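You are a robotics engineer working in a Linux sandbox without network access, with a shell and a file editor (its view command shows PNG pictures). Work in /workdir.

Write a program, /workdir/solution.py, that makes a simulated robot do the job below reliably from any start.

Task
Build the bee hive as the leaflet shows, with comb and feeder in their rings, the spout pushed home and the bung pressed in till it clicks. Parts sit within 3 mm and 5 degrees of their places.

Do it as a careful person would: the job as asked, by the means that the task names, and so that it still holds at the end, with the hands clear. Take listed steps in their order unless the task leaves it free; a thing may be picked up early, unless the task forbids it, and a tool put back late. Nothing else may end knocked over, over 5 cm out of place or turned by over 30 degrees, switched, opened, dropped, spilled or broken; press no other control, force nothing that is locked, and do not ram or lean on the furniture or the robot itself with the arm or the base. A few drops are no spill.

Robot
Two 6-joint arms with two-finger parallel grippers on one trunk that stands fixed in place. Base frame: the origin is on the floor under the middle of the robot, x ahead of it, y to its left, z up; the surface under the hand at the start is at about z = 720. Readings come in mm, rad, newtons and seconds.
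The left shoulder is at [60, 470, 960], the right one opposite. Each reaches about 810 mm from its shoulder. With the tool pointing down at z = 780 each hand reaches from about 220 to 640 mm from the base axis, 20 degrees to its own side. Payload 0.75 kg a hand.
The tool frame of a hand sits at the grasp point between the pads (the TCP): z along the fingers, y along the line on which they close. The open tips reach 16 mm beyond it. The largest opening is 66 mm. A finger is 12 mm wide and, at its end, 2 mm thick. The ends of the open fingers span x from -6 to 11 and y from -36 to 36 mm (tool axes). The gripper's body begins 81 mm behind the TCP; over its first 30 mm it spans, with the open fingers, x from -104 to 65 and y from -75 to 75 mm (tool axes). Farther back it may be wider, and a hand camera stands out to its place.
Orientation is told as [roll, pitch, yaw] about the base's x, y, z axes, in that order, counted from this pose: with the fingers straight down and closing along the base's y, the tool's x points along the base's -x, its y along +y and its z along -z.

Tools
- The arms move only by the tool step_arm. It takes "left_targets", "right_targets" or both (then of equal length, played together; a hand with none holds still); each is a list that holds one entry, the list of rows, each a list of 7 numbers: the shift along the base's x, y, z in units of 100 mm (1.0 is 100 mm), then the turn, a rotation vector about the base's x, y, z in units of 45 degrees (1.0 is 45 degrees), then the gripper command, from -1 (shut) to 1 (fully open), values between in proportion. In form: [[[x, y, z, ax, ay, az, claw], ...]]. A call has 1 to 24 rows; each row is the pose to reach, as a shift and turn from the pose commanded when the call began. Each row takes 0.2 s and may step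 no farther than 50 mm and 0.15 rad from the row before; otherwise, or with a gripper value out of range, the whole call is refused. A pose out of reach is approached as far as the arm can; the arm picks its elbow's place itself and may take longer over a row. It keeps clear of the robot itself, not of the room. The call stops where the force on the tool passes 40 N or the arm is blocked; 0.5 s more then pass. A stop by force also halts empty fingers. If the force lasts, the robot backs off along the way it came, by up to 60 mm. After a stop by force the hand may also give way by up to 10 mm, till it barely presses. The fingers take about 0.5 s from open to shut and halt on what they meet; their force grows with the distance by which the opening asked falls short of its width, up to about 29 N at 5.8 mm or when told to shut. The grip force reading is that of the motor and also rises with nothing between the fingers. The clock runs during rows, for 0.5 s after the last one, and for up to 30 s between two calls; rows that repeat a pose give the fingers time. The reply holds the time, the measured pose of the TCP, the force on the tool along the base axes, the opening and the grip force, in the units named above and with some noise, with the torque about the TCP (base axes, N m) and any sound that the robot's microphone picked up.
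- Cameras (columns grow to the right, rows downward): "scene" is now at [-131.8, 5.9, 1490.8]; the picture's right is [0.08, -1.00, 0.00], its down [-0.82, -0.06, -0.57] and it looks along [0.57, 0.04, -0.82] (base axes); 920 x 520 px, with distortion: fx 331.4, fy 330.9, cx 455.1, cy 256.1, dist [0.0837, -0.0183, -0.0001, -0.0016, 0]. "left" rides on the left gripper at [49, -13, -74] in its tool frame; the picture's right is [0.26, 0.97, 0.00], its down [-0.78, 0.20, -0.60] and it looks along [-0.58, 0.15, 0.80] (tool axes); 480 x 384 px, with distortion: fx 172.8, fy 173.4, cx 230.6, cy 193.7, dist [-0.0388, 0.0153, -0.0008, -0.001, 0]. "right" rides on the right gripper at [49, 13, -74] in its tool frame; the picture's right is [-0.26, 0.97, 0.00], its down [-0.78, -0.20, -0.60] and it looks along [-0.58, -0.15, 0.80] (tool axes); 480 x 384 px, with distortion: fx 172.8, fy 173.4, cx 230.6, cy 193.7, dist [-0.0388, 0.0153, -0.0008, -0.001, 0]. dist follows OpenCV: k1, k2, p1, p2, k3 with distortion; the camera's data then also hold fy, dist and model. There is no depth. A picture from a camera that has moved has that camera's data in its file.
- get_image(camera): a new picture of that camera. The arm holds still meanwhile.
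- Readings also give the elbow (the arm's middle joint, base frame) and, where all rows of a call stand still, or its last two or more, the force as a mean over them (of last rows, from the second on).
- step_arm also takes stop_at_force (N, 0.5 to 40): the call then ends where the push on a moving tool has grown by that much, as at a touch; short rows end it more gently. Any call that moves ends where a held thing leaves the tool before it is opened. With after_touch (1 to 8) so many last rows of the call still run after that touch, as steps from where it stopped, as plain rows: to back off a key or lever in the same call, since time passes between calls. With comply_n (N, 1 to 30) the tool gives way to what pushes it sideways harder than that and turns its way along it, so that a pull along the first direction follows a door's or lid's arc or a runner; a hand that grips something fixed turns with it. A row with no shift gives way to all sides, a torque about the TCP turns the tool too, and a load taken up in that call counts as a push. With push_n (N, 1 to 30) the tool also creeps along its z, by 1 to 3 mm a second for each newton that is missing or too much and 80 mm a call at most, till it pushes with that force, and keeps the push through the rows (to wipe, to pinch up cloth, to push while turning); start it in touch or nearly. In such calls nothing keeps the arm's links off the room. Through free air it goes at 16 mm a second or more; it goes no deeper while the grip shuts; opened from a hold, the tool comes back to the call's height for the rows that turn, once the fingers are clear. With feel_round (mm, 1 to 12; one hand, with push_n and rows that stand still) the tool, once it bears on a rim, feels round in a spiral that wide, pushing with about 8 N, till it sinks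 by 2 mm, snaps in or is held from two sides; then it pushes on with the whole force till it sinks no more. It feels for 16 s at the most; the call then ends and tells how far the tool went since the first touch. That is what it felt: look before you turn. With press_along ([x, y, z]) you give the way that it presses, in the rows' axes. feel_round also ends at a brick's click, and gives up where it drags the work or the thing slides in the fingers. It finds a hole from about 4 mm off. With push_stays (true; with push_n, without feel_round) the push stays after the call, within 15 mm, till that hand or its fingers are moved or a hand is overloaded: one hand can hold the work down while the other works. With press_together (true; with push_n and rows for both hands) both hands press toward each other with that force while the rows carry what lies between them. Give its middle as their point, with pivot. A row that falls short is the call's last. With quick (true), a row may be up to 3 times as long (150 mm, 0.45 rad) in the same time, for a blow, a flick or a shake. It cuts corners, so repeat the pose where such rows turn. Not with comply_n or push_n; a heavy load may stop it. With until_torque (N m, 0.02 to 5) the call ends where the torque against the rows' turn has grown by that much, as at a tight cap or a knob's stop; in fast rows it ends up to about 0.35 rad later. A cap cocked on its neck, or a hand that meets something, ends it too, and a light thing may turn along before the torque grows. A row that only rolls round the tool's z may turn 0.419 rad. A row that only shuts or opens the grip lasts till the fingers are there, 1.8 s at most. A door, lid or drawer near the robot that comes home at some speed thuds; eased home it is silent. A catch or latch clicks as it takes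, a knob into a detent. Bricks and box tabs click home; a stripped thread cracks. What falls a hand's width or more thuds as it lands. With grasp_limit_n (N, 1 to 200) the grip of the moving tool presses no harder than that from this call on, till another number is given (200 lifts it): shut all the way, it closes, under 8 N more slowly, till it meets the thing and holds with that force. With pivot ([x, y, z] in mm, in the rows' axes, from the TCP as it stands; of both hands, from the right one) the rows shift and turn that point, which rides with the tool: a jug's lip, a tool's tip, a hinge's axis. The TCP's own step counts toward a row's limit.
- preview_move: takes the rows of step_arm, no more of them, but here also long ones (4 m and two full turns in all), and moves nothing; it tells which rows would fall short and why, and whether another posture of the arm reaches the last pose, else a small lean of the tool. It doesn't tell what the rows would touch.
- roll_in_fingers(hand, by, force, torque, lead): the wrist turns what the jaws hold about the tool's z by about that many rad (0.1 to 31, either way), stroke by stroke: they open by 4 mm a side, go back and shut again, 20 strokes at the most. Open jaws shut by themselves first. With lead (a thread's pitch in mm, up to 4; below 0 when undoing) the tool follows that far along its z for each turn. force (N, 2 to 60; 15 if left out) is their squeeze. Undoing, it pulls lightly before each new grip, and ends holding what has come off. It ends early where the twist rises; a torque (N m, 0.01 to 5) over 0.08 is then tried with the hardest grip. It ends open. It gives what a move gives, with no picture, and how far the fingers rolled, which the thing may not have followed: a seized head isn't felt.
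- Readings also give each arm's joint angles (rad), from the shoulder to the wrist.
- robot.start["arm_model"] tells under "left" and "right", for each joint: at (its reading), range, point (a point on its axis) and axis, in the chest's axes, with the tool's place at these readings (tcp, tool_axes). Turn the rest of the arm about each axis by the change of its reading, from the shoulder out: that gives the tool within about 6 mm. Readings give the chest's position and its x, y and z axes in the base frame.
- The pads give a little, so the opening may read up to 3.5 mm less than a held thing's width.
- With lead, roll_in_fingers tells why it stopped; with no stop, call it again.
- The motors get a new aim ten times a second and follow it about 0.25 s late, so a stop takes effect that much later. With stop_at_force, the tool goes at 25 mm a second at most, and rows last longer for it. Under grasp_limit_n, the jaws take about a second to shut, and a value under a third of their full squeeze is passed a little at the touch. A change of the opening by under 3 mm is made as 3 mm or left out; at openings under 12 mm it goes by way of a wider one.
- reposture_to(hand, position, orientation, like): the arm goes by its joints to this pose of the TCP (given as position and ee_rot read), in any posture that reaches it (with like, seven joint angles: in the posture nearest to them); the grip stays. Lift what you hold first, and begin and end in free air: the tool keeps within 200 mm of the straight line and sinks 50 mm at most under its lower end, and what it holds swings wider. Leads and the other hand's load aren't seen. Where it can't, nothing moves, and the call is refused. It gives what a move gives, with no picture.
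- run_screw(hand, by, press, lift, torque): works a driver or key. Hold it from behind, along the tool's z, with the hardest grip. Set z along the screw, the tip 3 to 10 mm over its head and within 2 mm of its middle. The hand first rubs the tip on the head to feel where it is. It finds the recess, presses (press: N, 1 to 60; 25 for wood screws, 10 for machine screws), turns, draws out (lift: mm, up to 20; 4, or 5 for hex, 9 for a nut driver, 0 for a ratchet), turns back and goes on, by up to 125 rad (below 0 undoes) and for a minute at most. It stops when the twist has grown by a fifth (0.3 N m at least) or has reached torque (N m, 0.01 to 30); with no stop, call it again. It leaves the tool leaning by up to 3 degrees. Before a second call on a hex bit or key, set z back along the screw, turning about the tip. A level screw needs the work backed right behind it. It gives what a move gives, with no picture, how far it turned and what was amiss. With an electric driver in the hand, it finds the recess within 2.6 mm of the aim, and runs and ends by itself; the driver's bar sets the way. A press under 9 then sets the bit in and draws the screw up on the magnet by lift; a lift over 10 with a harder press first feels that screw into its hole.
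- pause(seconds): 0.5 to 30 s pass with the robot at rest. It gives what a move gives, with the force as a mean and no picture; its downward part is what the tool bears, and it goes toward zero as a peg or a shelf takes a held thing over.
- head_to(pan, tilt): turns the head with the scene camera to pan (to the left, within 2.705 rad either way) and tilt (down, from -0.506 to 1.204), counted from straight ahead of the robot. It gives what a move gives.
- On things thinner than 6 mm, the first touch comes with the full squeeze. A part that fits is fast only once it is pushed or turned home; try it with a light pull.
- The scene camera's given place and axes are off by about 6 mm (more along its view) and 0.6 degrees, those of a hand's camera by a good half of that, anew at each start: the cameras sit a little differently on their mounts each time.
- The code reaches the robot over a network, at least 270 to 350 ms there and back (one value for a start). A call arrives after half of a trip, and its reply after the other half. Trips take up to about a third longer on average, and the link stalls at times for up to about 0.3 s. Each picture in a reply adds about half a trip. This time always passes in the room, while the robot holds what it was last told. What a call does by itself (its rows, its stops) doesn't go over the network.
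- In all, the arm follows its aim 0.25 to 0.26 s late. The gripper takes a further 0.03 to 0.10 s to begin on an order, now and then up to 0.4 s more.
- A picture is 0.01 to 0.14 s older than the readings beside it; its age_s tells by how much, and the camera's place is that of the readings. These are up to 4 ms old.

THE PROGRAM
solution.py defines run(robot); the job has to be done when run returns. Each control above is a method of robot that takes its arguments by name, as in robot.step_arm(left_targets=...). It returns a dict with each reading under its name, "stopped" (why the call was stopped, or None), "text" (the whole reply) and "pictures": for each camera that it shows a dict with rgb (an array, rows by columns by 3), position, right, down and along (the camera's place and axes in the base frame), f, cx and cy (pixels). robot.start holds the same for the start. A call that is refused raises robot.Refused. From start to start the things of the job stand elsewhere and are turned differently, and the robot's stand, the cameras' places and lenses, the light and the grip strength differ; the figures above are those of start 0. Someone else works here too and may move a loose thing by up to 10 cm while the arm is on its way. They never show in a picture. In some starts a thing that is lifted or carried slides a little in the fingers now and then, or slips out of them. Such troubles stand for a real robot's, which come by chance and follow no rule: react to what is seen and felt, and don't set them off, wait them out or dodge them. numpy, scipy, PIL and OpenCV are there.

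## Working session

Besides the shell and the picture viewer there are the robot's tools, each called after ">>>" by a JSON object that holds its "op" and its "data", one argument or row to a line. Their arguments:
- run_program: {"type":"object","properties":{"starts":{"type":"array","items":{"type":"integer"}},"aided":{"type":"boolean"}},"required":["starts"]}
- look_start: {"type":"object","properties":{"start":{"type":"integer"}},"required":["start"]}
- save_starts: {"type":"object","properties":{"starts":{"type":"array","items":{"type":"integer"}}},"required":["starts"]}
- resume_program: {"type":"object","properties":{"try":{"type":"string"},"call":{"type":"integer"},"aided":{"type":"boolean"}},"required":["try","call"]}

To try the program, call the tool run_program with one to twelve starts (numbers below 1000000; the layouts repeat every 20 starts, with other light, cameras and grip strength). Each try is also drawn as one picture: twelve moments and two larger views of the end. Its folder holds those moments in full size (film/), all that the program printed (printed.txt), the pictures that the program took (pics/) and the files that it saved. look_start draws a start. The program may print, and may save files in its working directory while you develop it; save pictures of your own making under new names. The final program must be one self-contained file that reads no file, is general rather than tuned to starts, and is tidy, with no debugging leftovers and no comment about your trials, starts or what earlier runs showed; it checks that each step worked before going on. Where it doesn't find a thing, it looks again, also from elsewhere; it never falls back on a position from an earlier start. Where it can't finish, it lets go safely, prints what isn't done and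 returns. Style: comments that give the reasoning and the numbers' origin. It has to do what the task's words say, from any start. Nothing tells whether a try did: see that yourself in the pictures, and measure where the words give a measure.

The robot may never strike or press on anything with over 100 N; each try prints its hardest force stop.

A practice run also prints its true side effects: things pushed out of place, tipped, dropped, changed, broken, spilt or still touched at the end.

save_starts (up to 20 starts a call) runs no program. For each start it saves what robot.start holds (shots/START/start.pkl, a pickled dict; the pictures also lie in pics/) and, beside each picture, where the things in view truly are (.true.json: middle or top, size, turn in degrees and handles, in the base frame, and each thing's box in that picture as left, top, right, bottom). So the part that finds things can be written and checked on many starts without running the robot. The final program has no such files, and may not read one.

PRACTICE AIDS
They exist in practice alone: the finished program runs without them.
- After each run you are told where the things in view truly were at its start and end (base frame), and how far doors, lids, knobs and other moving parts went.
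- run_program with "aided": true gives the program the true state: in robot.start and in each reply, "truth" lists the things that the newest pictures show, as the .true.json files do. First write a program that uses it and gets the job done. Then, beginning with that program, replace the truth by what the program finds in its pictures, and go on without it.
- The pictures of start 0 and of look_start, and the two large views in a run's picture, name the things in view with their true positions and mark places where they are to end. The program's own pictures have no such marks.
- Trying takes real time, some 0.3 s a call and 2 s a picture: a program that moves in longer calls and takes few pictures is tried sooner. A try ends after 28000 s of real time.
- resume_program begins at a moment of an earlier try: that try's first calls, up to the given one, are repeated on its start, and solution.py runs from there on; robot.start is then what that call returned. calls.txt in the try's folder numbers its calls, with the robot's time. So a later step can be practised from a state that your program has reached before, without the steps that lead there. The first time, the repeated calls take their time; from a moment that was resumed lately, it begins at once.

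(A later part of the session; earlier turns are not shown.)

```bash
cd /workdir; ls runs/029_start102; grep -nE "SETBACK|STOPPED|CRASH" runs/029_start102/notes.txt; sed -n 470,485p runs/029_start102/calls.txt | cut -c1-250; cat dev/n.sh; cat dev/lib.py; cat dev/wrap.py
```

```text
calls.txt
film
film.png
log.pkl
notes.txt
pics
printed.txt
solution.py
65:[61] SETBACK the left arm injected drop
160:[150] SETBACK the left arm injected drop
218:[204] SETBACK no clear way for the right arm
334:[293] SETBACK the right arm injected drop
387:[338] SETBACK the right arm injected drop
450:[388] SETBACK the right arm injected drop
498:[434] SETBACK the right arm injected drop
545:[452] STOPPED stopped in row 8 (right hand): the held thing left the tool; the commanded pose is now the measured one
546:[452] SETBACK the right arm stopped in row 8 (right hand): the held thing left the tool; the commanded pose is now the measured one
592:[473] SETBACK the right arm is held back
594:[475] SETBACK the right arm is held back
596:[477] SETBACK the right arm is held back
598:[479] SETBACK the right arm is held back
600:[481] SETBACK the right arm is held back
602:[483] SETBACK the right arm is held back
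603:[484] SETBACK the right arm is held back
470 1260.5 s step_arm
471 1262.3 s step_arm
472 1268.2 s step_arm
473 1271.4 s step_arm
474 1272.7 s pause
475 1273.7 s step_arm
476 1275.1 s pause
477 1277.1 s step_arm
478 1278.5 s pause
479 1280.7 s step_arm
480 1282.0 s pause
481 1284.3 s step_arm
482 1285.6 s pause
483 1287.9 s step_arm
484 1291.8 s step_arm
#!/bin/bash
# n.sh RUN [a b] [all]: notes without the successful tracks
f=$(ls -d /workdir/runs/$1*)/notes.txt
if [ "$4" = all ]; then grep -v " scene " $f; else grep -v "track scene" $f | grep -v "track.* ok " | grep -v "settle.*True" | grep -v "FAIL met 0.00"; fi | awk -F'[][]' -v a=${2:-0} -v b=${3:-9999} '$2>=a && $2<=b' | sed 's/ r \[0. 0. 0.\] \[0. 0. 0.\]//' | cut -c1-150
import glob,pickle,json,os,sys,time
src=''.join(open(f).read() for f in sorted(glob.glob('/workdir/src/[a-z]_*.py')))
open('/workdir/dev/built.py','w').write(src)
from built import *
from show import grid as montage
np.set_printoptions(precision=2,suppress=True,linewidth=170)
NAMES={'hive lid':'lid','blue brood frame':'blue frame','green riser frame':'green frame','yellow honey frame':'first yellow frame','hive floor':'floor','brood board':'first board','honey board':'second board','wax comb':'comb','orange feeder':'feeder','entrance spout':'spout','cork bung':'bung'}
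def true_poses(things):
    out={}
    for t in things:
        n=NAMES.get(t['name'])
        if n is None: continue
        if n in out: n='second yellow frame'
        T=pose(p=t['centre'])@turn(Z,t['yaw'])
        if n=='spout': T=T@turn(X,90)@turn(Z,90)@shift(0,0,-22)
        else: T=T@shift(0,15 if n=='floor' else 0,-t['size'][2]/2)
        out[n]=T
    return out
def shot(s):
    st=pickle.load(open(f'/workdir/shots/{s}/start.pkl','rb'))
    return st,true_poses(json.load(open(f'/workdir/shots/{s}/pics/000_scene.true.json'))['things'])
def overlay(pic,items,s=2,im=None):
    im=cv2.resize(pic.rgb[:,:,::-1].astype(np.uint8),None,fx=s,fy=s,interpolation=cv2.INTER_CUBIC) if im is None else im
    for sight,T in items:
        for u in pic.pixels(apply(T,sight.edges(T)[0][:,:3])): cv2.circle(im,tuple(int(round(a*8)) for a in (u+.5)*s-.5),6,(0,255,0),-1,cv2.LINE_AA,3)
    return im
def read_pose(rep,side):
    r,p,y=rep[side+'_ee_rot']; return pose(rot(Z*y)@rot(Y*p)@rot(X*r),rep[side+'_position'])@DOWN
def world_of(st):
    w=World()
    for side in SIDES:
        T=read_pose(st,side); w.read(side,inverse(side,T)); w.opening[side]=st[side+'_opening']
        w.put(side+' camera',side,inv(T)@Picture(side,st['pictures'][side]).told,spread(3,.35))
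    return w
class Run:
    def __init__(s,run):
        s.dir=sorted(glob.glob(f'/workdir/runs/{run}*'))[0]; s.log=pickle.load(open(s.dir+'/log.pkl','rb'))
        calls=[e for e in s.log if e['kind']=='call' and 'pic' in e]
        files=[f for f in sorted(glob.glob(s.dir+'/pics/*.png'),key=lambda f:int(os.path.basename(f).split('_')[0])) if not os.path.basename(f).startswith('000_')]
        files=files[len(files)-len(calls):]
        s.pics={e['n']:(e,f) for e,f in zip(calls,files)}
        s.tracks=[e for e in s.log if e['kind']=='track']
    def pic(s,n):
        e,f=s.pics[n]; p=Picture(e['kw']['camera'],dict(e['pic'],rgb=cv2.imread(f)[:,:,::-1])); p.prepare(); return p
    def world(s,e):
        w=World(); w.__dict__=pickle.loads(e['world']); return w
def crop(im,uv,s,size=400):
    c=(uv.min(0)+uv.max(0))/2*s; h=max((uv.max(0)-uv.min(0)).max()*s*.6,70)
    M=np.array([[size/2/h,0,size/2-c[0]*size/2/h],[0,size/2/h,size/2-c[1]*size/2/h]])
    return cv2.warpAffine(im,M,(size,size),flags=cv2.INTER_AREA)
def job_at(run,step,k=0):
    R=Run(run); e=[e for e in R.log if e['kind']=='state' and e['step']==step][k]
    d=pickle.loads(e['state']); j=Job.__new__(Job); w=World(); w.__dict__=d.pop('world'); j.__dict__.update(d); j.world=w; j.shunned=[]; return j


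# ======== development wrapper
import sys, pickle, time, traceback, base64, zlib
np.set_printoptions(precision=2, suppress=True, linewidth=200)
LOG = []; NOTE = []; CALLS = [CALL0]
def note(*a):
    NOTE.append('[%d] ' % CALLS[0] + ' '.join(('%.2f' % x) if isinstance(x, float) else str(x) for x in a))
class Tap:
    def __init__(s, r): s.r = r; s.start = r.start; s.Refused = r.Refused
    def __getattr__(s, k):
        f = getattr(s.r, k)
        def g(**kw):
            rep = f(**kw); CALLS[0] += 1
            LOG.append(dict(kind='call', n=CALLS[0], f=k, kw=kw, rep={a: b for a, b in rep.items() if a != 'pictures'}))
            if k == 'get_image': LOG[-1]['pic'] = {a: b for a, b in rep['pictures'][kw['camera']].items() if a != 'rgb'}
            for l in rep['text'].split('\n'):
                if any(w in l.lower() for w in ('sound', 'click', 'thud', 'heard', 'microph')): note('SOUND', l[:200])
            if rep.get('stopped'): note('STOPPED', rep['stopped'])
            return rep
        return g
def _spy(cls, name, after):
    f = getattr(cls, name)
    def g(self, *a, **k):
        r = f(self, *a, **k); after(self, r, *a, **k); return r
    setattr(cls, name, g)
_last = {}
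_spy(Sight, 'fit', lambda s, r, *a: r[3] >= _last.get('met', 0) and _last.update(met=r[3], T=r[0], share=s.edges(r[0])[1], score=s.match(r[0], 0)[0]))
_upd = World.update
def upd(self, measure, R, gate=np.inf):
    r, H = measure(); _last['chi'] = float(r @ np.linalg.solve(H @ self.P @ H.T + R, r)); _last['r'] = r
    return _upd(self, measure, R, gate)
World.update = upd
_trk = World.track
def trk(self, pic, name, *a):
    _last.clear(); LOG.append(dict(kind='track', n=CALLS[0], name=name, cam=pic.camera, world=pickle.dumps(self.__dict__)))
    ok = _trk(self, pic, name, *a); r = _last.get('r', np.zeros(6)); LOG[-1].update(ok=ok, T=_last.get('T'))
    note('  track', pic.camera, name, 'ok' if ok else 'FAIL', 'met %.2f sc %.2f sh %.2f chi %.0f' % (_last['met'], _last['score'], _last['share'], _last.get('chi', -1)), 'r', np.round(r[:3], 1), np.round(r[3:] / DEG, 1))
    return ok
World.track = trk
_spy(World, 'search', lambda s, r, pic, name, *a, **k: note('  search', pic.camera, name, [(round(float(x), 2), F[:3, 3].round().tolist(), round(F[2, 2])) for x, F in r[:2]]))
_spy(Rig, 'settle', lambda s, r, side, T, *a, **k: note('  settle', side, r, (s.world.pose(side)[:3, 3] - T[:3, 3]).round(1)))
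_spy(Rig, 'grip', lambda s, r, side, *a, **k: note('grip', side, a, s.world.opening[side], s.reply[side + '_gripper_force']))
_spy(Rig, 'press', lambda s, r, side, T, f, *a, **k: note('  press', side, f, (s.world.pose(side) - T)[:3, 3].round(1), s.reply.get(side + '_mean force')))
_spy(Job, 'plan', lambda s, r, name, *a, **k: r and 'here' not in k and note('plan', name, r.side, float(r.cost), 'G', r.grasp[:3, 3].round(), 'z', r.grasp[:3, 2], 'goal', r.goal[:3, 3].round()))
_spy(Job, 'plan_drag', lambda s, r, *a: note('drag', r[0], 'z', r[1][:3, 2], 'to', r[2][-1][:3, 3].round(), heading(r[2][0][:3, 0]), heading(r[2][-1][:3, 0])))
_spy(Job, 'to_go', lambda s, r, name: (NOTE[-1].endswith(str(r.round(1))) or note('  to_go', name, r.round(1))))
_miss = miss
def miss(name, T, goal):
    r = _miss(name, T, goal); note('  miss', name, r[0].round(1), float(r[1])); return r
_drv = Rig.drive
def drv(self, side, path, *a, **k):
    e = dict(kind='drive', n=CALLS[0], side=side, q0=self.world.q[side].copy(), aim0=self.aim[side].copy(), trim=self.trim[side].copy(), path=path - self.world.error(side), held=self.held(side), free=(a[0] if a else k.get('free', True)))
    try: return _drv(self, side, path, *a, **k)
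    finally: e.update(q1=self.world.q[side].copy(), aim1=self.aim[side].copy()); LOG.append(e)
Rig.drive = drv
_cmd = Rig.command
def cmd(self, side, commands, *a, **k):
    e = dict(kind='cmd', n=CALLS[0], side=side, q0=self.world.q[side].copy(), aim=self.aim[side].copy(), trim=self.trim[side].copy(), commands=np.array(commands), held=self.held(side))
    try: return _cmd(self, side, commands, *a, **k)
    finally: e['q1'] = self.world.q[side].copy(); LOG.append(e)
Rig.command = cmd
_sb = Setback.__init__
def sb(self, *a): note('SETBACK', *a); Exception.__init__(self, *a)
Setback.__init__ = sb
def _guard(f):
    def g(*a, **k):
        try: return f(*a, **k)
        except Setback: raise
        except Exception: note('CRASH', traceback.format_exc()[-1200:]); raise
    return g
for _n in ('free_hands', 'overview', 'survey', 'clear_site', 'lay_floor', 'place'): setattr(Job, _n, functools.wraps(getattr(Job, _n))(_guard(getattr(Job, _n))))
_steps = Job.steps
def steps(self):
    out = []
    for i, (nm, f) in enumerate(_steps(self)):
        def g(f=f, i=i):
            if i > LAST: raise KeyboardInterrupt
            LOG.append(dict(kind='state', n=CALLS[0], step=i, state=pickle.dumps({k: (v.__dict__ if k == 'world' else v) for k, v in self.__dict__.items() if k not in ('robot', 'reply')})))
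            note('=== step', i, getattr(f, '__name__', None) or f.args, 't=%.0f cpu=%.0f' % (self.reply['t'], time.process_time())); return f()
        if i >= FIRST: out.append((nm, g))
    return out
Job.steps = steps
if STATE:
    def init(self, robot):
        d = pickle.loads(zlib.decompress(base64.b64decode(STATE))); w = World(); w.__dict__ = d.pop('world'); self.__dict__.update(d); self.world = w; self.robot = robot; self.reply = robot.start
    Job.__init__ = init; Job.begin = lambda s: None
    _ov = Job.overview
    Job.overview = lambda s: _ov(s) if CALLS[0] > CALL0 else None
_run = run
def run(robot):
    t0 = time.time()
    try: _run(Tap(robot))
    except KeyboardInterrupt: pass
    except Exception: note(traceback.format_exc()[-1500:] if not isinstance(sys.exc_info()[1], Setback) else 'END ' + str(sys.exc_info()[1]))
    open('notes.txt', 'w').write('\n'.join(NOTE) + '\n'); pickle.dump(LOG, open('log.pkl', 'wb'))
    print('real %.0f s, cpu %.0f s, calls %d' % (time.time() - t0, time.process_time(), CALLS[0]), '|', NOTE[-1][-300:])
```

```bash
cd /workdir; cat src/d_arm.py; cat src/a_geom.py; cat dev/drops.py; cat dev/mk.py
```

```text
# ---------------------------------------------------------------- the arms
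# Link lengths and joint ranges are those of robot.start['arm_model'].

SHOULDER = {'left': np.array([60.0, 470, 960]), 'right': np.array([60.0, -470, 960])}
MIRROR = {'left': -1, 'right': 1}       # the left arm counts joints 1, 4 and 6 the other way
UPPER_ARM, FOREARM, WRIST_TO_TCP = np.array([60.0, 0, 300]), 300.0, 199.8
JOINT_RANGE = np.array([[-3.05, -1.81, 0.03, -3.05, -1.83, -3.05],
                        [3.05, 1.22, 3.10, 3.05, 2.19, 3.05]])
DOWN = turn(Y, 180)                     # the tool's pose at roll = pitch = yaw = 0
# A finger's half width and thickness along the tool's z; its middle is at x = 3.
FINGER = np.array([[-75, 23, 26], [-45, 30, 26], [-20, 17, 19], [0, 10, 8.5], [16, 5.2, 2]])
FULL_OPENING = 66.0
PAD = shift(3, 0, 8)                    # midway between the spots with which the fingers hold
GRIPPER = [box(-22, 26, -75, 75, -103, -72),        # the fingers' rail
           box(26, 60, -36, 36, -100, -73),         # the camera
           box(-104, -22, -40, 40, -150, -100),     # the housing
           box(-40, 45, -45, 45, -200, -100)]       # motor and wrist


def links(side, q):
    """Points on the six joints' axes, these axes, and the tool's pose."""
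    sign = MIRROR[side]
    A = rot(Z * sign * q[0])
    B = A @ rot(Y * q[1])
    C = B @ rot(Y * q[2])
    D = C @ rot(Z * sign * q[3])
    R = D @ rot(Y * q[4]) @ rot(Z * sign * q[5])
    shoulder = SHOULDER[side]
    elbow = shoulder + B @ UPPER_ARM
    wrist = elbow + C[:, 2] * FOREARM
    return (np.array([shoulder, shoulder, elbow, wrist, wrist, wrist]),
            np.array([sign * Z, A[:, 1], A[:, 1], sign * C[:, 2], D[:, 1], sign * R[:, 2]]),
            pose(R, wrist + R[:, 2] * WRIST_TO_TCP))


def forward(side, q):
    return links(side, q)[2]


def jacobian(side, q, point=0 * Z):
    """The twist about a point, in base axes, that each joint gives the tool."""
    points, axes, _ = links(side, q)
    return np.c_[np.cross(axes, point - points), axes].T


def inverse(side, T):
    """Joint angles with the elbow up and the wrist bent forward, or None."""
    wrist = T[:3, 3] - T[:3, 2] * WRIST_TO_TCP - SHOULDER[side]
    a, b, c = norm(UPPER_ARM), FOREARM, norm(wrist)
    if not 50 < c < a + b:
        return None
    azimuth = np.arctan2(wrist[1], wrist[0])
    zenith = np.arccos(wrist[2] / c)
    upper = zenith - np.arccos((a * a + c * c - b * b) / (2 * a * c))
    upper -= np.arctan2(UPPER_ARM[0], UPPER_ARM[2])
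    fore = zenith + np.arccos((b * b + c * c - a * a) / (2 * b * c))
    M = (rot(Z * azimuth) @ rot(Y * fore)).T @ T[:3, :3]
    sign = MIRROR[side]
    return np.array([sign * azimuth, upper, fore - upper, sign * np.arctan2(M[1, 2], M[0, 2]),
                     np.arccos(np.clip(M[2, 2], -1, 1)), sign * np.arctan2(M[2, 1], -M[2, 0])])


def finger_size(z):
    return np.interp(z, FINGER[:, 0], FINGER[:, 1]), np.interp(z, FINGER[:, 0], FINGER[:, 2])


def arm_solids(side, q, opening):
    """The arm as groups for Solids; the links are cylinders of 45 mm radius."""
    points, _, tool = links(side, q)
    hand = list(GRIPPER)
    cuts = (16, 10, 4, -2, -8, -14, -22, -32, -45, -75)
    for z1, z0 in zip(cuts, cuts[1:]):
        width, thickness = finger_size((z0 + z1) / 2)
        recess = 8 * (z1 < -20)     # the fingers' roots leave the camera's view free
        hand += [box(PAD[0, 3] - width, PAD[0, 3] + width,
                     s * (opening / 2 + recess), s * (opening / 2 + thickness), z0 - 1, z1) for s in (-1, 1)]
    return [(tool, hand)] + [(pose(aligning(Z, b - a), a), [post(0, 0, 45, -30, norm(b - a) + 30)])
                             for a, b in (points[1:3], points[2:4])]


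def hand_points(opening):
    """Points on the hand's skin in the tool's frame, and the extra room each needs."""
    fingers = []
    for z in (16, 10, 3, -5, -14, -24, -34, -45, -58, -70):
        width, thickness = finger_size(z)
        fingers += [(PAD[0, 3] + x * width, s * (opening / 2 + y * thickness), z) for s in (-1, 1)
                    for x, y in ((-1, 0), (0, 0), (1, 0), (-0.6, 1), (0.6, 1))]
    body = np.vstack([box_edges(solid, 16)[:, :3] for solid in GRIPPER])
    return np.vstack([fingers, body]), np.r_[np.zeros(len(fingers)), np.full(len(body), 5.0)]


"""Builds the bee hive of the leaflet with two soft arms and three cameras.

The arms' readings are off by millimetres and degrees, while the pegs and holes
leave about a millimetre. So the program keeps one running estimate (a Kalman
filter) of the arms' errors, the cameras' mounts and every part's pose, and
feeds it by fitting the parts' known edges to the pictures. One hand carries a
part while the other hand's camera watches the joint from the side.

Lengths are in mm. A pose is a 4 x 4 matrix, a twist is (shift, rotation vector).
"""
import collections
import contextlib
import copy
import functools
import itertools

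import cv2
import numpy as np
from numpy.lib.stride_tricks import sliding_window_view

DEG = np.pi / 180
X, Y, Z = np.eye(3)
TABLE_Z = 720.0
SIDES = ('left', 'right')


class Setback(Exception):
    """A step went wrong in a way that another attempt may mend."""


class NoWay(Setback):
    """An arm has no clear way. It has not moved."""


# ---------------------------------------------------------------- geometry

def first(items):
    return items[0]


def norm(v):
    return np.sqrt(np.einsum('...i,...i', v, v, dtype=float))


def unit(v):
    return v / (norm(v)[..., None] + 1e-12)


def rot(vector):
    return cv2.Rodrigues(np.asarray(vector, float))[0]


def rotvec(R):
    return cv2.Rodrigues(np.ascontiguousarray(R))[0].ravel()


def pose(R=np.eye(3), p=0):
    T = np.eye(4)
    T[:3, :3], T[:3, 3] = R, p
    return T


def shift(x, y, z):
    return pose(p=(x, y, z))


def turn(axis, degrees):
    return pose(rot(axis * degrees * DEG))


def inv(T):
    return pose(T[:3, :3].T, -T[:3, :3].T @ T[:3, 3])


def apply(T, points):
    return points @ T[:3, :3].T + T[:3, 3]


def nudge(x):
    return pose(rot(x[3:]), x[:3])


def twist(T):
    return np.r_[T[:3, 3], rotvec(T[:3, :3])]


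def adjoint(T):
    """Carries a twist from the frame T into the frame that T is given in."""
    A = np.zeros((6, 6))
    A[:3, :3] = A[3:, 3:] = T[:3, :3]
    A[:3, 3:] = np.cross(T[:3, 3], T[:3, :3].T).T
    return A


def between(A, B, share):
    return A @ nudge(twist(inv(A) @ B) * share)


def aligning(a, b):
    """The least rotation that turns the direction a into b."""
    axis = np.cross(a, b)
    return rot(unit(axis) * np.arctan2(norm(axis), a @ b))


def heading(v):
    return np.arctan2(v[1], v[0]) / DEG


def wrap(degrees):
    return (degrees + 180) % 360 - 180


def lying(T):
    return abs(T[2, 2]) < 0.7


def spread(mm, degrees, frame=np.eye(4)):
    """Covariance of a twist from its standard deviations along and about a frame's axes."""
    root = adjoint(frame) * np.r_[np.ones(3) * mm, np.ones(3) * degrees * DEG]
    return root @ root.T


def box(x0, x1, y0, y1, z0, z1):
    return [(x0 + x1) / 2, (y0 + y1) / 2, (z0 + z1) / 2,
            abs(x1 - x0) / 2, abs(y1 - y0) / 2, abs(z1 - z0) / 2, 0]


def post(x, y, r, z0, z1):
    return [x, y, (z0 + z1) / 2, r, r, (z1 - z0) / 2, 1]


class Solids:
    """Boxes and cylinders, given as pairs of a pose and a list of box() or post()."""

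    def __init__(self, groups):
        rows = np.array([row for _, group in groups for row in group], float)
        poses = np.array([T for T, group in groups for _ in group])
        self.axes, self.half, self.round = poses[:, :3, :3], rows[:, 3:6], rows[:, 6:] > 0
        self.centre = poses[:, :3, 3] + np.einsum('mij,mj->mi', self.axes, rows[:, :3])
        self.size = norm(self.half)

    def distance(self, points, far=70.0):
        """Distance of each point from the nearest solid, below 0 inside, far at most."""
        middle = points.mean(0)
        near = norm(self.centre - middle) < self.size + norm(points - middle).max() + far
        local = np.abs((points - self.centre[near, None]) @ self.axes[near])
        radial = np.hypot(local[..., 0], local[..., 1])
        local[..., 0] = np.where(self.round[near], radial, local[..., 0])
        local[..., 1] *= ~self.round[near]
        out = local - self.half[near, None]
        return (norm(np.maximum(out, 0)) + np.minimum(out.max(2), 0)).min(0, initial=far)

    def hide(self, points, eye):
        """Which of the points are hidden from the eye."""
        middle = points.sum(0) / max(len(points), 1)
        way = eye - middle
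        foot = middle + np.clip((self.centre - middle) @ way / (way @ way), 0, 1)[:, None] * way
        near = norm(self.centre - foot) < self.size + norm(points - middle).max(initial=0)
        start = (points - self.centre[near, None]) @ self.axes[near]
        ray = (eye - points) @ self.axes[near] + 1e-9
        half = self.half[near, None] - 0.4      # so that a solid doesn't hide its own edges
        t1, t2 = (-half - start) / ray, (half - start) / ray
        (x, y, _), (u, v, _) = start.T, ray.T
        a, b = u * u + v * v, x * u + y * v
        root = np.sqrt(np.maximum(b * b - a * (x * x + y * y - half.T[0] ** 2), 0))
        root[:, ~self.round[near, 0]] = np.inf
        enter = functools.reduce(np.maximum, np.minimum(t1, t2).T, (-b - root) / a)
        leave = functools.reduce(np.minimum, np.maximum(t1, t2).T, (-b + root) / a)
        return ((leave > enter) & (leave > 0) & (leave < 1)).any(1)




# ======== practice only: opens the fingers in mid-carry, once for each listed part
DROP = ['comb', 'spout', 'feeder', 'bung', 'flat', 'flat']
DROPPED = set(); RNG = []
class Fumble:
    def __init__(s, rig, robot, side, k): s.rig, s.robot, s.side, s.k = rig, robot, side, k
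    def step_arm(s, **kw):
        key = s.side + '_targets'; rows = [list(r) for r in kw[key][0]][:s.k + 2]
        for r in rows[-2:]: r[6] = 2 * min(s.rig.world.opening[s.side] + 25, 66) / 66 - 1
        rows.append(rows[-1]); s.robot.step_arm(**{key: [rows]})
        rep = dict(s.robot.step_arm(**{key: [[[0, 0, 0, 0, 0, 0, -1]] * 3]})); rep['stopped'] = 'injected drop'; note('INJECT', s.rig.held(s.side), s.k)
        return rep
_travel0 = Rig.travel
def _travel(self, side, goal, opening=None):
    if not RNG:
        RNG.append(np.random.default_rng(int(abs(self.robot.start['left_position'][0]) * 10)))
        flats = list(RNG[0].permutation([n for n in SEATS if not SHAPES[n].round]))
        DROP[:] = [flats.pop() if n == 'flat' else n for n in DROP]
    self.inject = self.held(side) in DROP and self.held(side) not in DROPPED
    try: return _travel0(self, side, goal, opening)
    finally: self.inject = False
Rig.travel = _travel
_command0 = Rig.command
def _command(self, side, commands, hold=0, **options):
    if getattr(self, 'inject', False) and len(commands) > 8:
        self.inject = False; DROPPED.add(self.held(side)); robot = self.robot
        self.robot = Fumble(self, robot, side, int(RNG[0].integers(5, min(len(commands) - 1, 11))))
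        try: return _command0(self, side, commands, hold, **options)
        finally: self.robot = robot
    return _command0(self, side, commands, hold, **options)
Rig.command = _command
"""mk.py [last step] [run first-step] [exp.py]: builds solution.py with the dev wrapper"""
import sys,glob,pickle,base64,zlib
src=''.join(open(f).read() for f in sorted(glob.glob('/workdir/src/[a-z]_*.py')))
exp=open('/workdir/dev/'+sys.argv.pop()).read() if sys.argv[-1].endswith('.py') and len(sys.argv)>1 else ''
last=int(sys.argv[1]) if len(sys.argv)>1 else 99; first=0; state=''; call=0
if len(sys.argv)>2:
    first=int(sys.argv[3]); d=glob.glob(f'/workdir/runs/{sys.argv[2]}*')[0]
    e=[e for e in pickle.load(open(d+'/log.pkl','rb')) if e['kind']=='state' and e['step']==first][0]
    state=base64.b64encode(zlib.compress(e['state'])).decode(); call=e['n']; print('resume',d.split('/')[-1],'call',call)
open('/workdir/solution.py','w').write(src+exp+f'\nLAST={last}; FIRST={first}; CALL0={call}; STATE={state!r}\n'+open('/workdir/dev/wrap.py').read())
```

```bash
cd /workdir/dev; cat > t.py <<'E'
from lib import *
R=Run('029_start102')
for e in R.log:
    if e['kind']=='call' and 470<=e['n']<=477 and e['f']=='step_arm':
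        print(e['n'],e['rep']['text'][:900]); print()
    if e['kind'] in('cmd',) and 469<=e['n']<=476:
        print('cmd',e['n'],e['side'],'q0',e['q0'],'aim',e['aim'],'last',e['commands'][-1],'q1',e['q1'],len(e['commands']))
        if e['n']==471 or e['n']==470: print(e['commands'])
E
python3 t.py
```

```text
470 t: 1260.5
left_position: [275.2, 478.2, 1075.5]
left_ee_rot: [0.108, 0.016, 0.07]
left_wrist_force: [-0.7, -0.1, 0.4]
left_mean force: [0.1, 0.11, -0.08]
left_ft_torque: [-0.01, 0.0, 0.0]
left_opening: 66.1
left_gripper_force: 0.2
left_joint angles: [0.061, -0.457, 0.0, 1.967, -0.106, 1.663, 0.12]
left_elbow: [-19.1, 475.0, 1254.9]
right_position: [304.3, -146.7, 739.6]
right_ee_rot: [0.042, -0.775, 2.156]
right_wrist_force: [-2.1, -1.4, 0.8]
right_mean force: [-2.35, -1.92, 1.61]
right_ft_torque: [0.02, -0.03, 0.01]
right_opening: 26.3
right_gripper_force: 32.7
right_joint angles: [0.572, 0.728, 0.0, 1.904, 1.059, 0.929, -2.447]
right_elbow: [265.1, -337.9, 1144.1]
right joints allow a turn about the tool's z of: [5.411, -0.524]
chest position: [0.0, 0.0, 960.0]
chest axes: [[1.0, 0.0, 0.0], [0.0, 1.0, 0.0], [0.0, 0.0, 1.0]]
head pan, tilt: [-0.002, 0.799]

cmd 469 right q0 [ 0.57  0.73  1.91  1.06  0.93 -2.45] aim [ 0.57  0.72  1.89  1.06  0.93 -2.45] last [ 0.57  0.72  1.89  1.06  0.93 -2.45] q1 [ 0.57  0.73  1.9   1.06  0.93 -2.45] 1
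471 t: 1262.3
left_position: [275.2, 478.2, 1075.5]
left_ee_rot: [0.108, 0.016, 0.07]
left_wrist_force: [-0.2, -0.7, 0.4]
left_ft_torque: [0.01, 0.0, -0.04]
left_opening: 66.1
left_gripper_force: 0.1
left_joint angles: [0.061, -0.457, 0.0, 1.967, -0.106, 1.663, 0.12]
left_elbow: [-19.1, 475.0, 1254.9]
right_position: [306.1, -146.3, 762.6]
right_ee_rot: [0.042, -0.769, 2.152]
right_wrist_force: [2.6, 0.8, -2.3]
right_ft_torque: [0.04, -0.09, 0.0]
right_opening: 26.3
right_gripper_force: 33.1
right_joint angles: [0.572, 0.663, 0.0, 1.916, 1.025, 0.949, -2.388]
right_elbow: [255.1, -345.2, 1160.2]
right joints allow a turn about the tool's z of: [5.411, -0.524]
chest position: [0.0, 0.0, 960.0]
chest axes: [[1.0, 0.0, 0.0], [0.0, 1.0, 0.0], [0.0, 0.0, 1.0]]
head pan, tilt: [-0.002, 0.799]

cmd 470 right q0 [ 0.57  0.73  1.9   1.06  0.93 -2.45] aim [ 0.57  0.72  1.89  1.06  0.93 -2.45] last [ 0.57  0.63  1.92  1.02  0.96 -2.38] q1 [ 0.57  0.66  1.92  1.02  0.95 -2.38] 4
[[ 0.57  0.7   1.9   1.05  0.93 -2.44]
 [ 0.57  0.68  1.91  1.04  0.94 -2.42]
 [ 0.57  0.66  1.91  1.03  0.95 -2.4 ]
 [ 0.57  0.63  1.92  1.02  0.96 -2.38]]
472 t: 1268.2
left_position: [275.2, 478.2, 1075.5]
left_ee_rot: [0.108, 0.016, 0.07]
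left_wrist_force: [0.2, 0.8, 0.9]
left_ft_torque: [0.03, 0.0, 0.01]
left_opening: 66.1
left_gripper_force: 0.0
left_joint angles: [0.061, -0.457, 0.0, 1.967, -0.106, 1.663, 0.12]
left_elbow: [-19.1, 475.0, 1254.9]
right_position: [339.8, -221.8, 951.2]
right_ee_rot: [0.557, 0.175, 1.484]
right_wrist_force: [-3.1, -3.0, -1.2]
right_ft_torque: [0.09, 0.0, -0.02]
right_opening: 26.3
right_gripper_force: 32.6
right_joint angles: [0.606, 0.45, 0.0, 1.412, 0.232, 1.815, -0.834]
right_elbow: [211.2, -365.0, 1203.9]
right joints allow a turn about the tool's z of: [3.84, -2.094]
chest position: [0.0, 0.0, 960.0]
chest axes: [[1.0, 0.0, 0.0], [0.0, 1.0, 0.0], [0.0, 0.0, 1.0]]
head pan, tilt: [-0.002, 0.799]

473 t: 1271.4
left_position: [275.2, 478.2, 1075.5]
left_ee_rot: [0.108, 0.016, 0.07]
left_wrist_force: [0.4, -0.1, 0.2]
left_ft_torque: [0.0, -0.02, 0.02]
left_opening: 66.1
left_gripper_force: 0.1
left_joint angles: [0.061, -0.457, 0.0, 1.967, -0.106, 1.663, 0.12]
left_elbow: [-19.1, 475.0, 1254.9]
right_position: [373.3, -267.2, 977.2]
right_ee_rot: [-0.075, 0.813, 0.683]
right_wrist_force: [-4.5, -3.0, -2.2]
right_ft_torque: [0.06, 0.01, 0.05]
right_opening: 26.3
right_gripper_force: 33.6
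right_joint angles: [0.634, 0.616, 0.0, 1.145, -0.136, 2.187, -0.113]
right_elbow: [239.0, -338.8, 1171.0]
right hand out of reach, approached as far as the arm can: row 11 (row 11: joint 5 at its end (1 is at the shoulder); short by 4.0 mm and 0.052 rad)
right joints allow a turn about the tool's z of: [3.142, -2.793]
chest position: [0.0, 0.0, 960.0]
chest axes: [[1.0, 0.0, 0.0], [0.0, 1.0, 0.0], [0.0

cmd 471 right q0 [ 0.57  0.66  1.92  1.02  0.95 -2.38] aim [ 0.57  0.63  1.92  1.02  0.96 -2.38] last [ 0.64  0.94  1.23 -0.14  1.78 -0.05] q1 [ 0.63  0.61  1.15 -0.14  2.19 -0.11] 42
[[ 0.57  0.63  1.91  1.02  0.95 -2.38]
 [ 0.57  0.56  1.92  0.98  0.98 -2.31]
 [ 0.57  0.5   1.93  0.94  1.02 -2.24]
 [ 0.57  0.43  1.91  0.9   1.05 -2.18]
 [ 0.57  0.37  1.9   0.87  1.09 -2.11]
 [ 0.57  0.31  1.88  0.83  1.14 -2.04]
 [ 0.57  0.26  1.85  0.8   1.19 -1.97]
 [ 0.57  0.22  1.82  0.78  1.24 -1.91]
 [ 0.57  0.18  1.78  0.76  1.29 -1.84]
 [ 0.58  0.22  1.75  0.72  1.33 -1.78]
 [ 0.58  0.23  1.73  0.69  1.36 -1.71]
 [ 0.58  0.25  1.7   0.65  1.4  -1.64]
 [ 0.59  0.27  1.67  0.62  1.44 -1.57]
 [ 0.59  0.28  1.65  0.58  1.47 -1.51]
 [ 0.59  0.3   1.62  0.55  1.51 -1.44]
 [ 0.59  0.32  1.59  0.51  1.54 -1.37]
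 [ 0.6   0.33  1.57  0.47  1.58 -1.3 ]
 [ 0.6   0.35  1.54  0.44  1.62 -1.24]
 [ 0.6   0.37  1.51  0.4   1.65 -1.17]
 [ 0.6   0.38  1.49  0.37  1.69 -1.1 ]
 [ 0.61  0.4   1.46  0.33  1.73 -1.03]
 [ 0.61  0.42  1.43  0.3   1.76 -0.96]
 [ 0.61  0.43  1.41  0.26  1.8  -0.9 ]
 [ 0.61  0.45  1.38  0.23  1.83 -0.83]
 [ 0.61  0.46  1.35  0.19  1.87 -0.76]
 [ 0.62  0.48  1.33  0.16  1.91 -0.69]
 [ 0.62  0.5   1.3   0.12  1.94 -0.63]
 [ 0.62  0.51  1.28  0.09  1.98 -0.56]
 [ 0.62  0.53  1.25  0.05  2.02 -0.49]
 [ 0.63  0.55  1.22  0.02  2.05 -0.42]
 [ 0.63  0.56  1.2  -0.02  2.09 -0.36]
 [ 0.63  0.58  1.17 -0.05  2.12 -0.29]
 [ 0.63  0.6   1.14 -0.09  2.16 -0.22]
 [ 0.63  0.61  1.12 -0.13  2.2  -0.15]
 [ 0.64  0.63  1.09 -0.16  2.23 -0.09]
 [ 0.64  0.65  1.16 -0.15  2.15 -0.08]
 [ 0.64  0.69  1.2  -0.15  2.08 -0.07]
 [ 0.64  0.73  1.23 -0.15  2.01 -0.07]
 [ 0.64  0.77  1.25 -0.14  1.94 -0.06]
 [ 0.64  0.82  1.26 -0.14  1.88 -0.06]
 [ 0.64  0.88  1.24 -0.14  1.83 -0.05]
 [ 0.64  0.94  1.23 -0.14  1.78 -0.05]]
475 t: 1273.7
left_position: [275.2, 478.2, 1075.5]
left_ee_rot: [0.108, 0.016, 0.07]
left_wrist_force: [0.7, 0.5, -0.2]
left_ft_torque: [-0.01, -0.01, 0.01]
left_opening: 66.1
left_gripper_force: 0.1
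left_joint angles: [0.061, -0.457, 0.0, 1.967, -0.106, 1.663, 0.12]
left_elbow: [-19.1, 475.0, 1254.9]
right_position: [373.1, -267.3, 977.7]
right_ee_rot: [-0.075, 0.817, 0.683]
right_wrist_force: [-2.9, -3.0, -0.7]
right_ft_torque: [0.05, -0.05, 0.02]
right_opening: 26.3
right_gripper_force: 33.3
right_joint angles: [0.634, 0.616, 0.0, 1.143, -0.136, 2.192, -0.113]
right_elbow: [238.9, -339.1, 1169.9]
right hand out of reach, approached as far as the arm can: row 1 (row 1: joint 5 at its end (1 is at the shoulder); short by 34.0 mm and 0.0 rad)
right joints allow a turn about the tool's z of: [3.142, -2.793]
chest position: [0.0, 0.0, 960.0]
chest axes: [[1.0, 0.0, 0.0], [0.0, 1.0, 0.0], [0.0

cmd 474 right q0 [ 0.63  0.61  1.15 -0.14  2.19 -0.11] aim [ 0.64  0.94  1.23 -0.14  1.78 -0.05] last [ 0.64  0.56  1.03 -0.14  2.31 -0.13] q1 [ 0.63  0.61  1.15 -0.14  2.19 -0.11] 5
477 t: 1277.1
left_position: [275.2, 478.2, 1075.5]
left_ee_rot: [0.108, 0.016, 0.07]
left_wrist_force: [0.7, -0.6, -0.1]
left_ft_torque: [0.0, 0.02, 0.0]
left_opening: 66.1
left_gripper_force: 0.1
left_joint angles: [0.061, -0.457, 0.0, 1.967, -0.106, 1.663, 0.12]
left_elbow: [-19.1, 475.0, 1254.9]
right_position: [372.2, -267.3, 970.1]
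right_ee_rot: [-0.077, 0.834, 0.682]
right_wrist_force: [-1.0, -0.5, -1.5]
right_ft_torque: [0.04, -0.04, 0.02]
right_opening: 26.3
right_gripper_force: 33.1
right_joint angles: [0.635, 0.632, 0.0, 1.152, -0.136, 2.187, -0.112]
right_elbow: [241.0, -336.0, 1166.9]
right joints allow a turn about the tool's z of: [3.142, -2.793]
chest position: [0.0, 0.0, 960.0]
chest axes: [[1.0, 0.0, 0.0], [0.0, 1.0, 0.0], [0.0, 0.0, 1.0]]
head pan, tilt: [-0.002, 0.799]

cmd 476 right q0 [ 0.63  0.61  1.15 -0.14  2.19 -0.11] aim [ 0.64  0.56  1.03 -0.14  2.31 -0.13] last [ 0.64  0.56  1.02 -0.14  2.31 -0.13] q1 [ 0.64  0.63  1.15 -0.14  2.18 -0.11] 5
```

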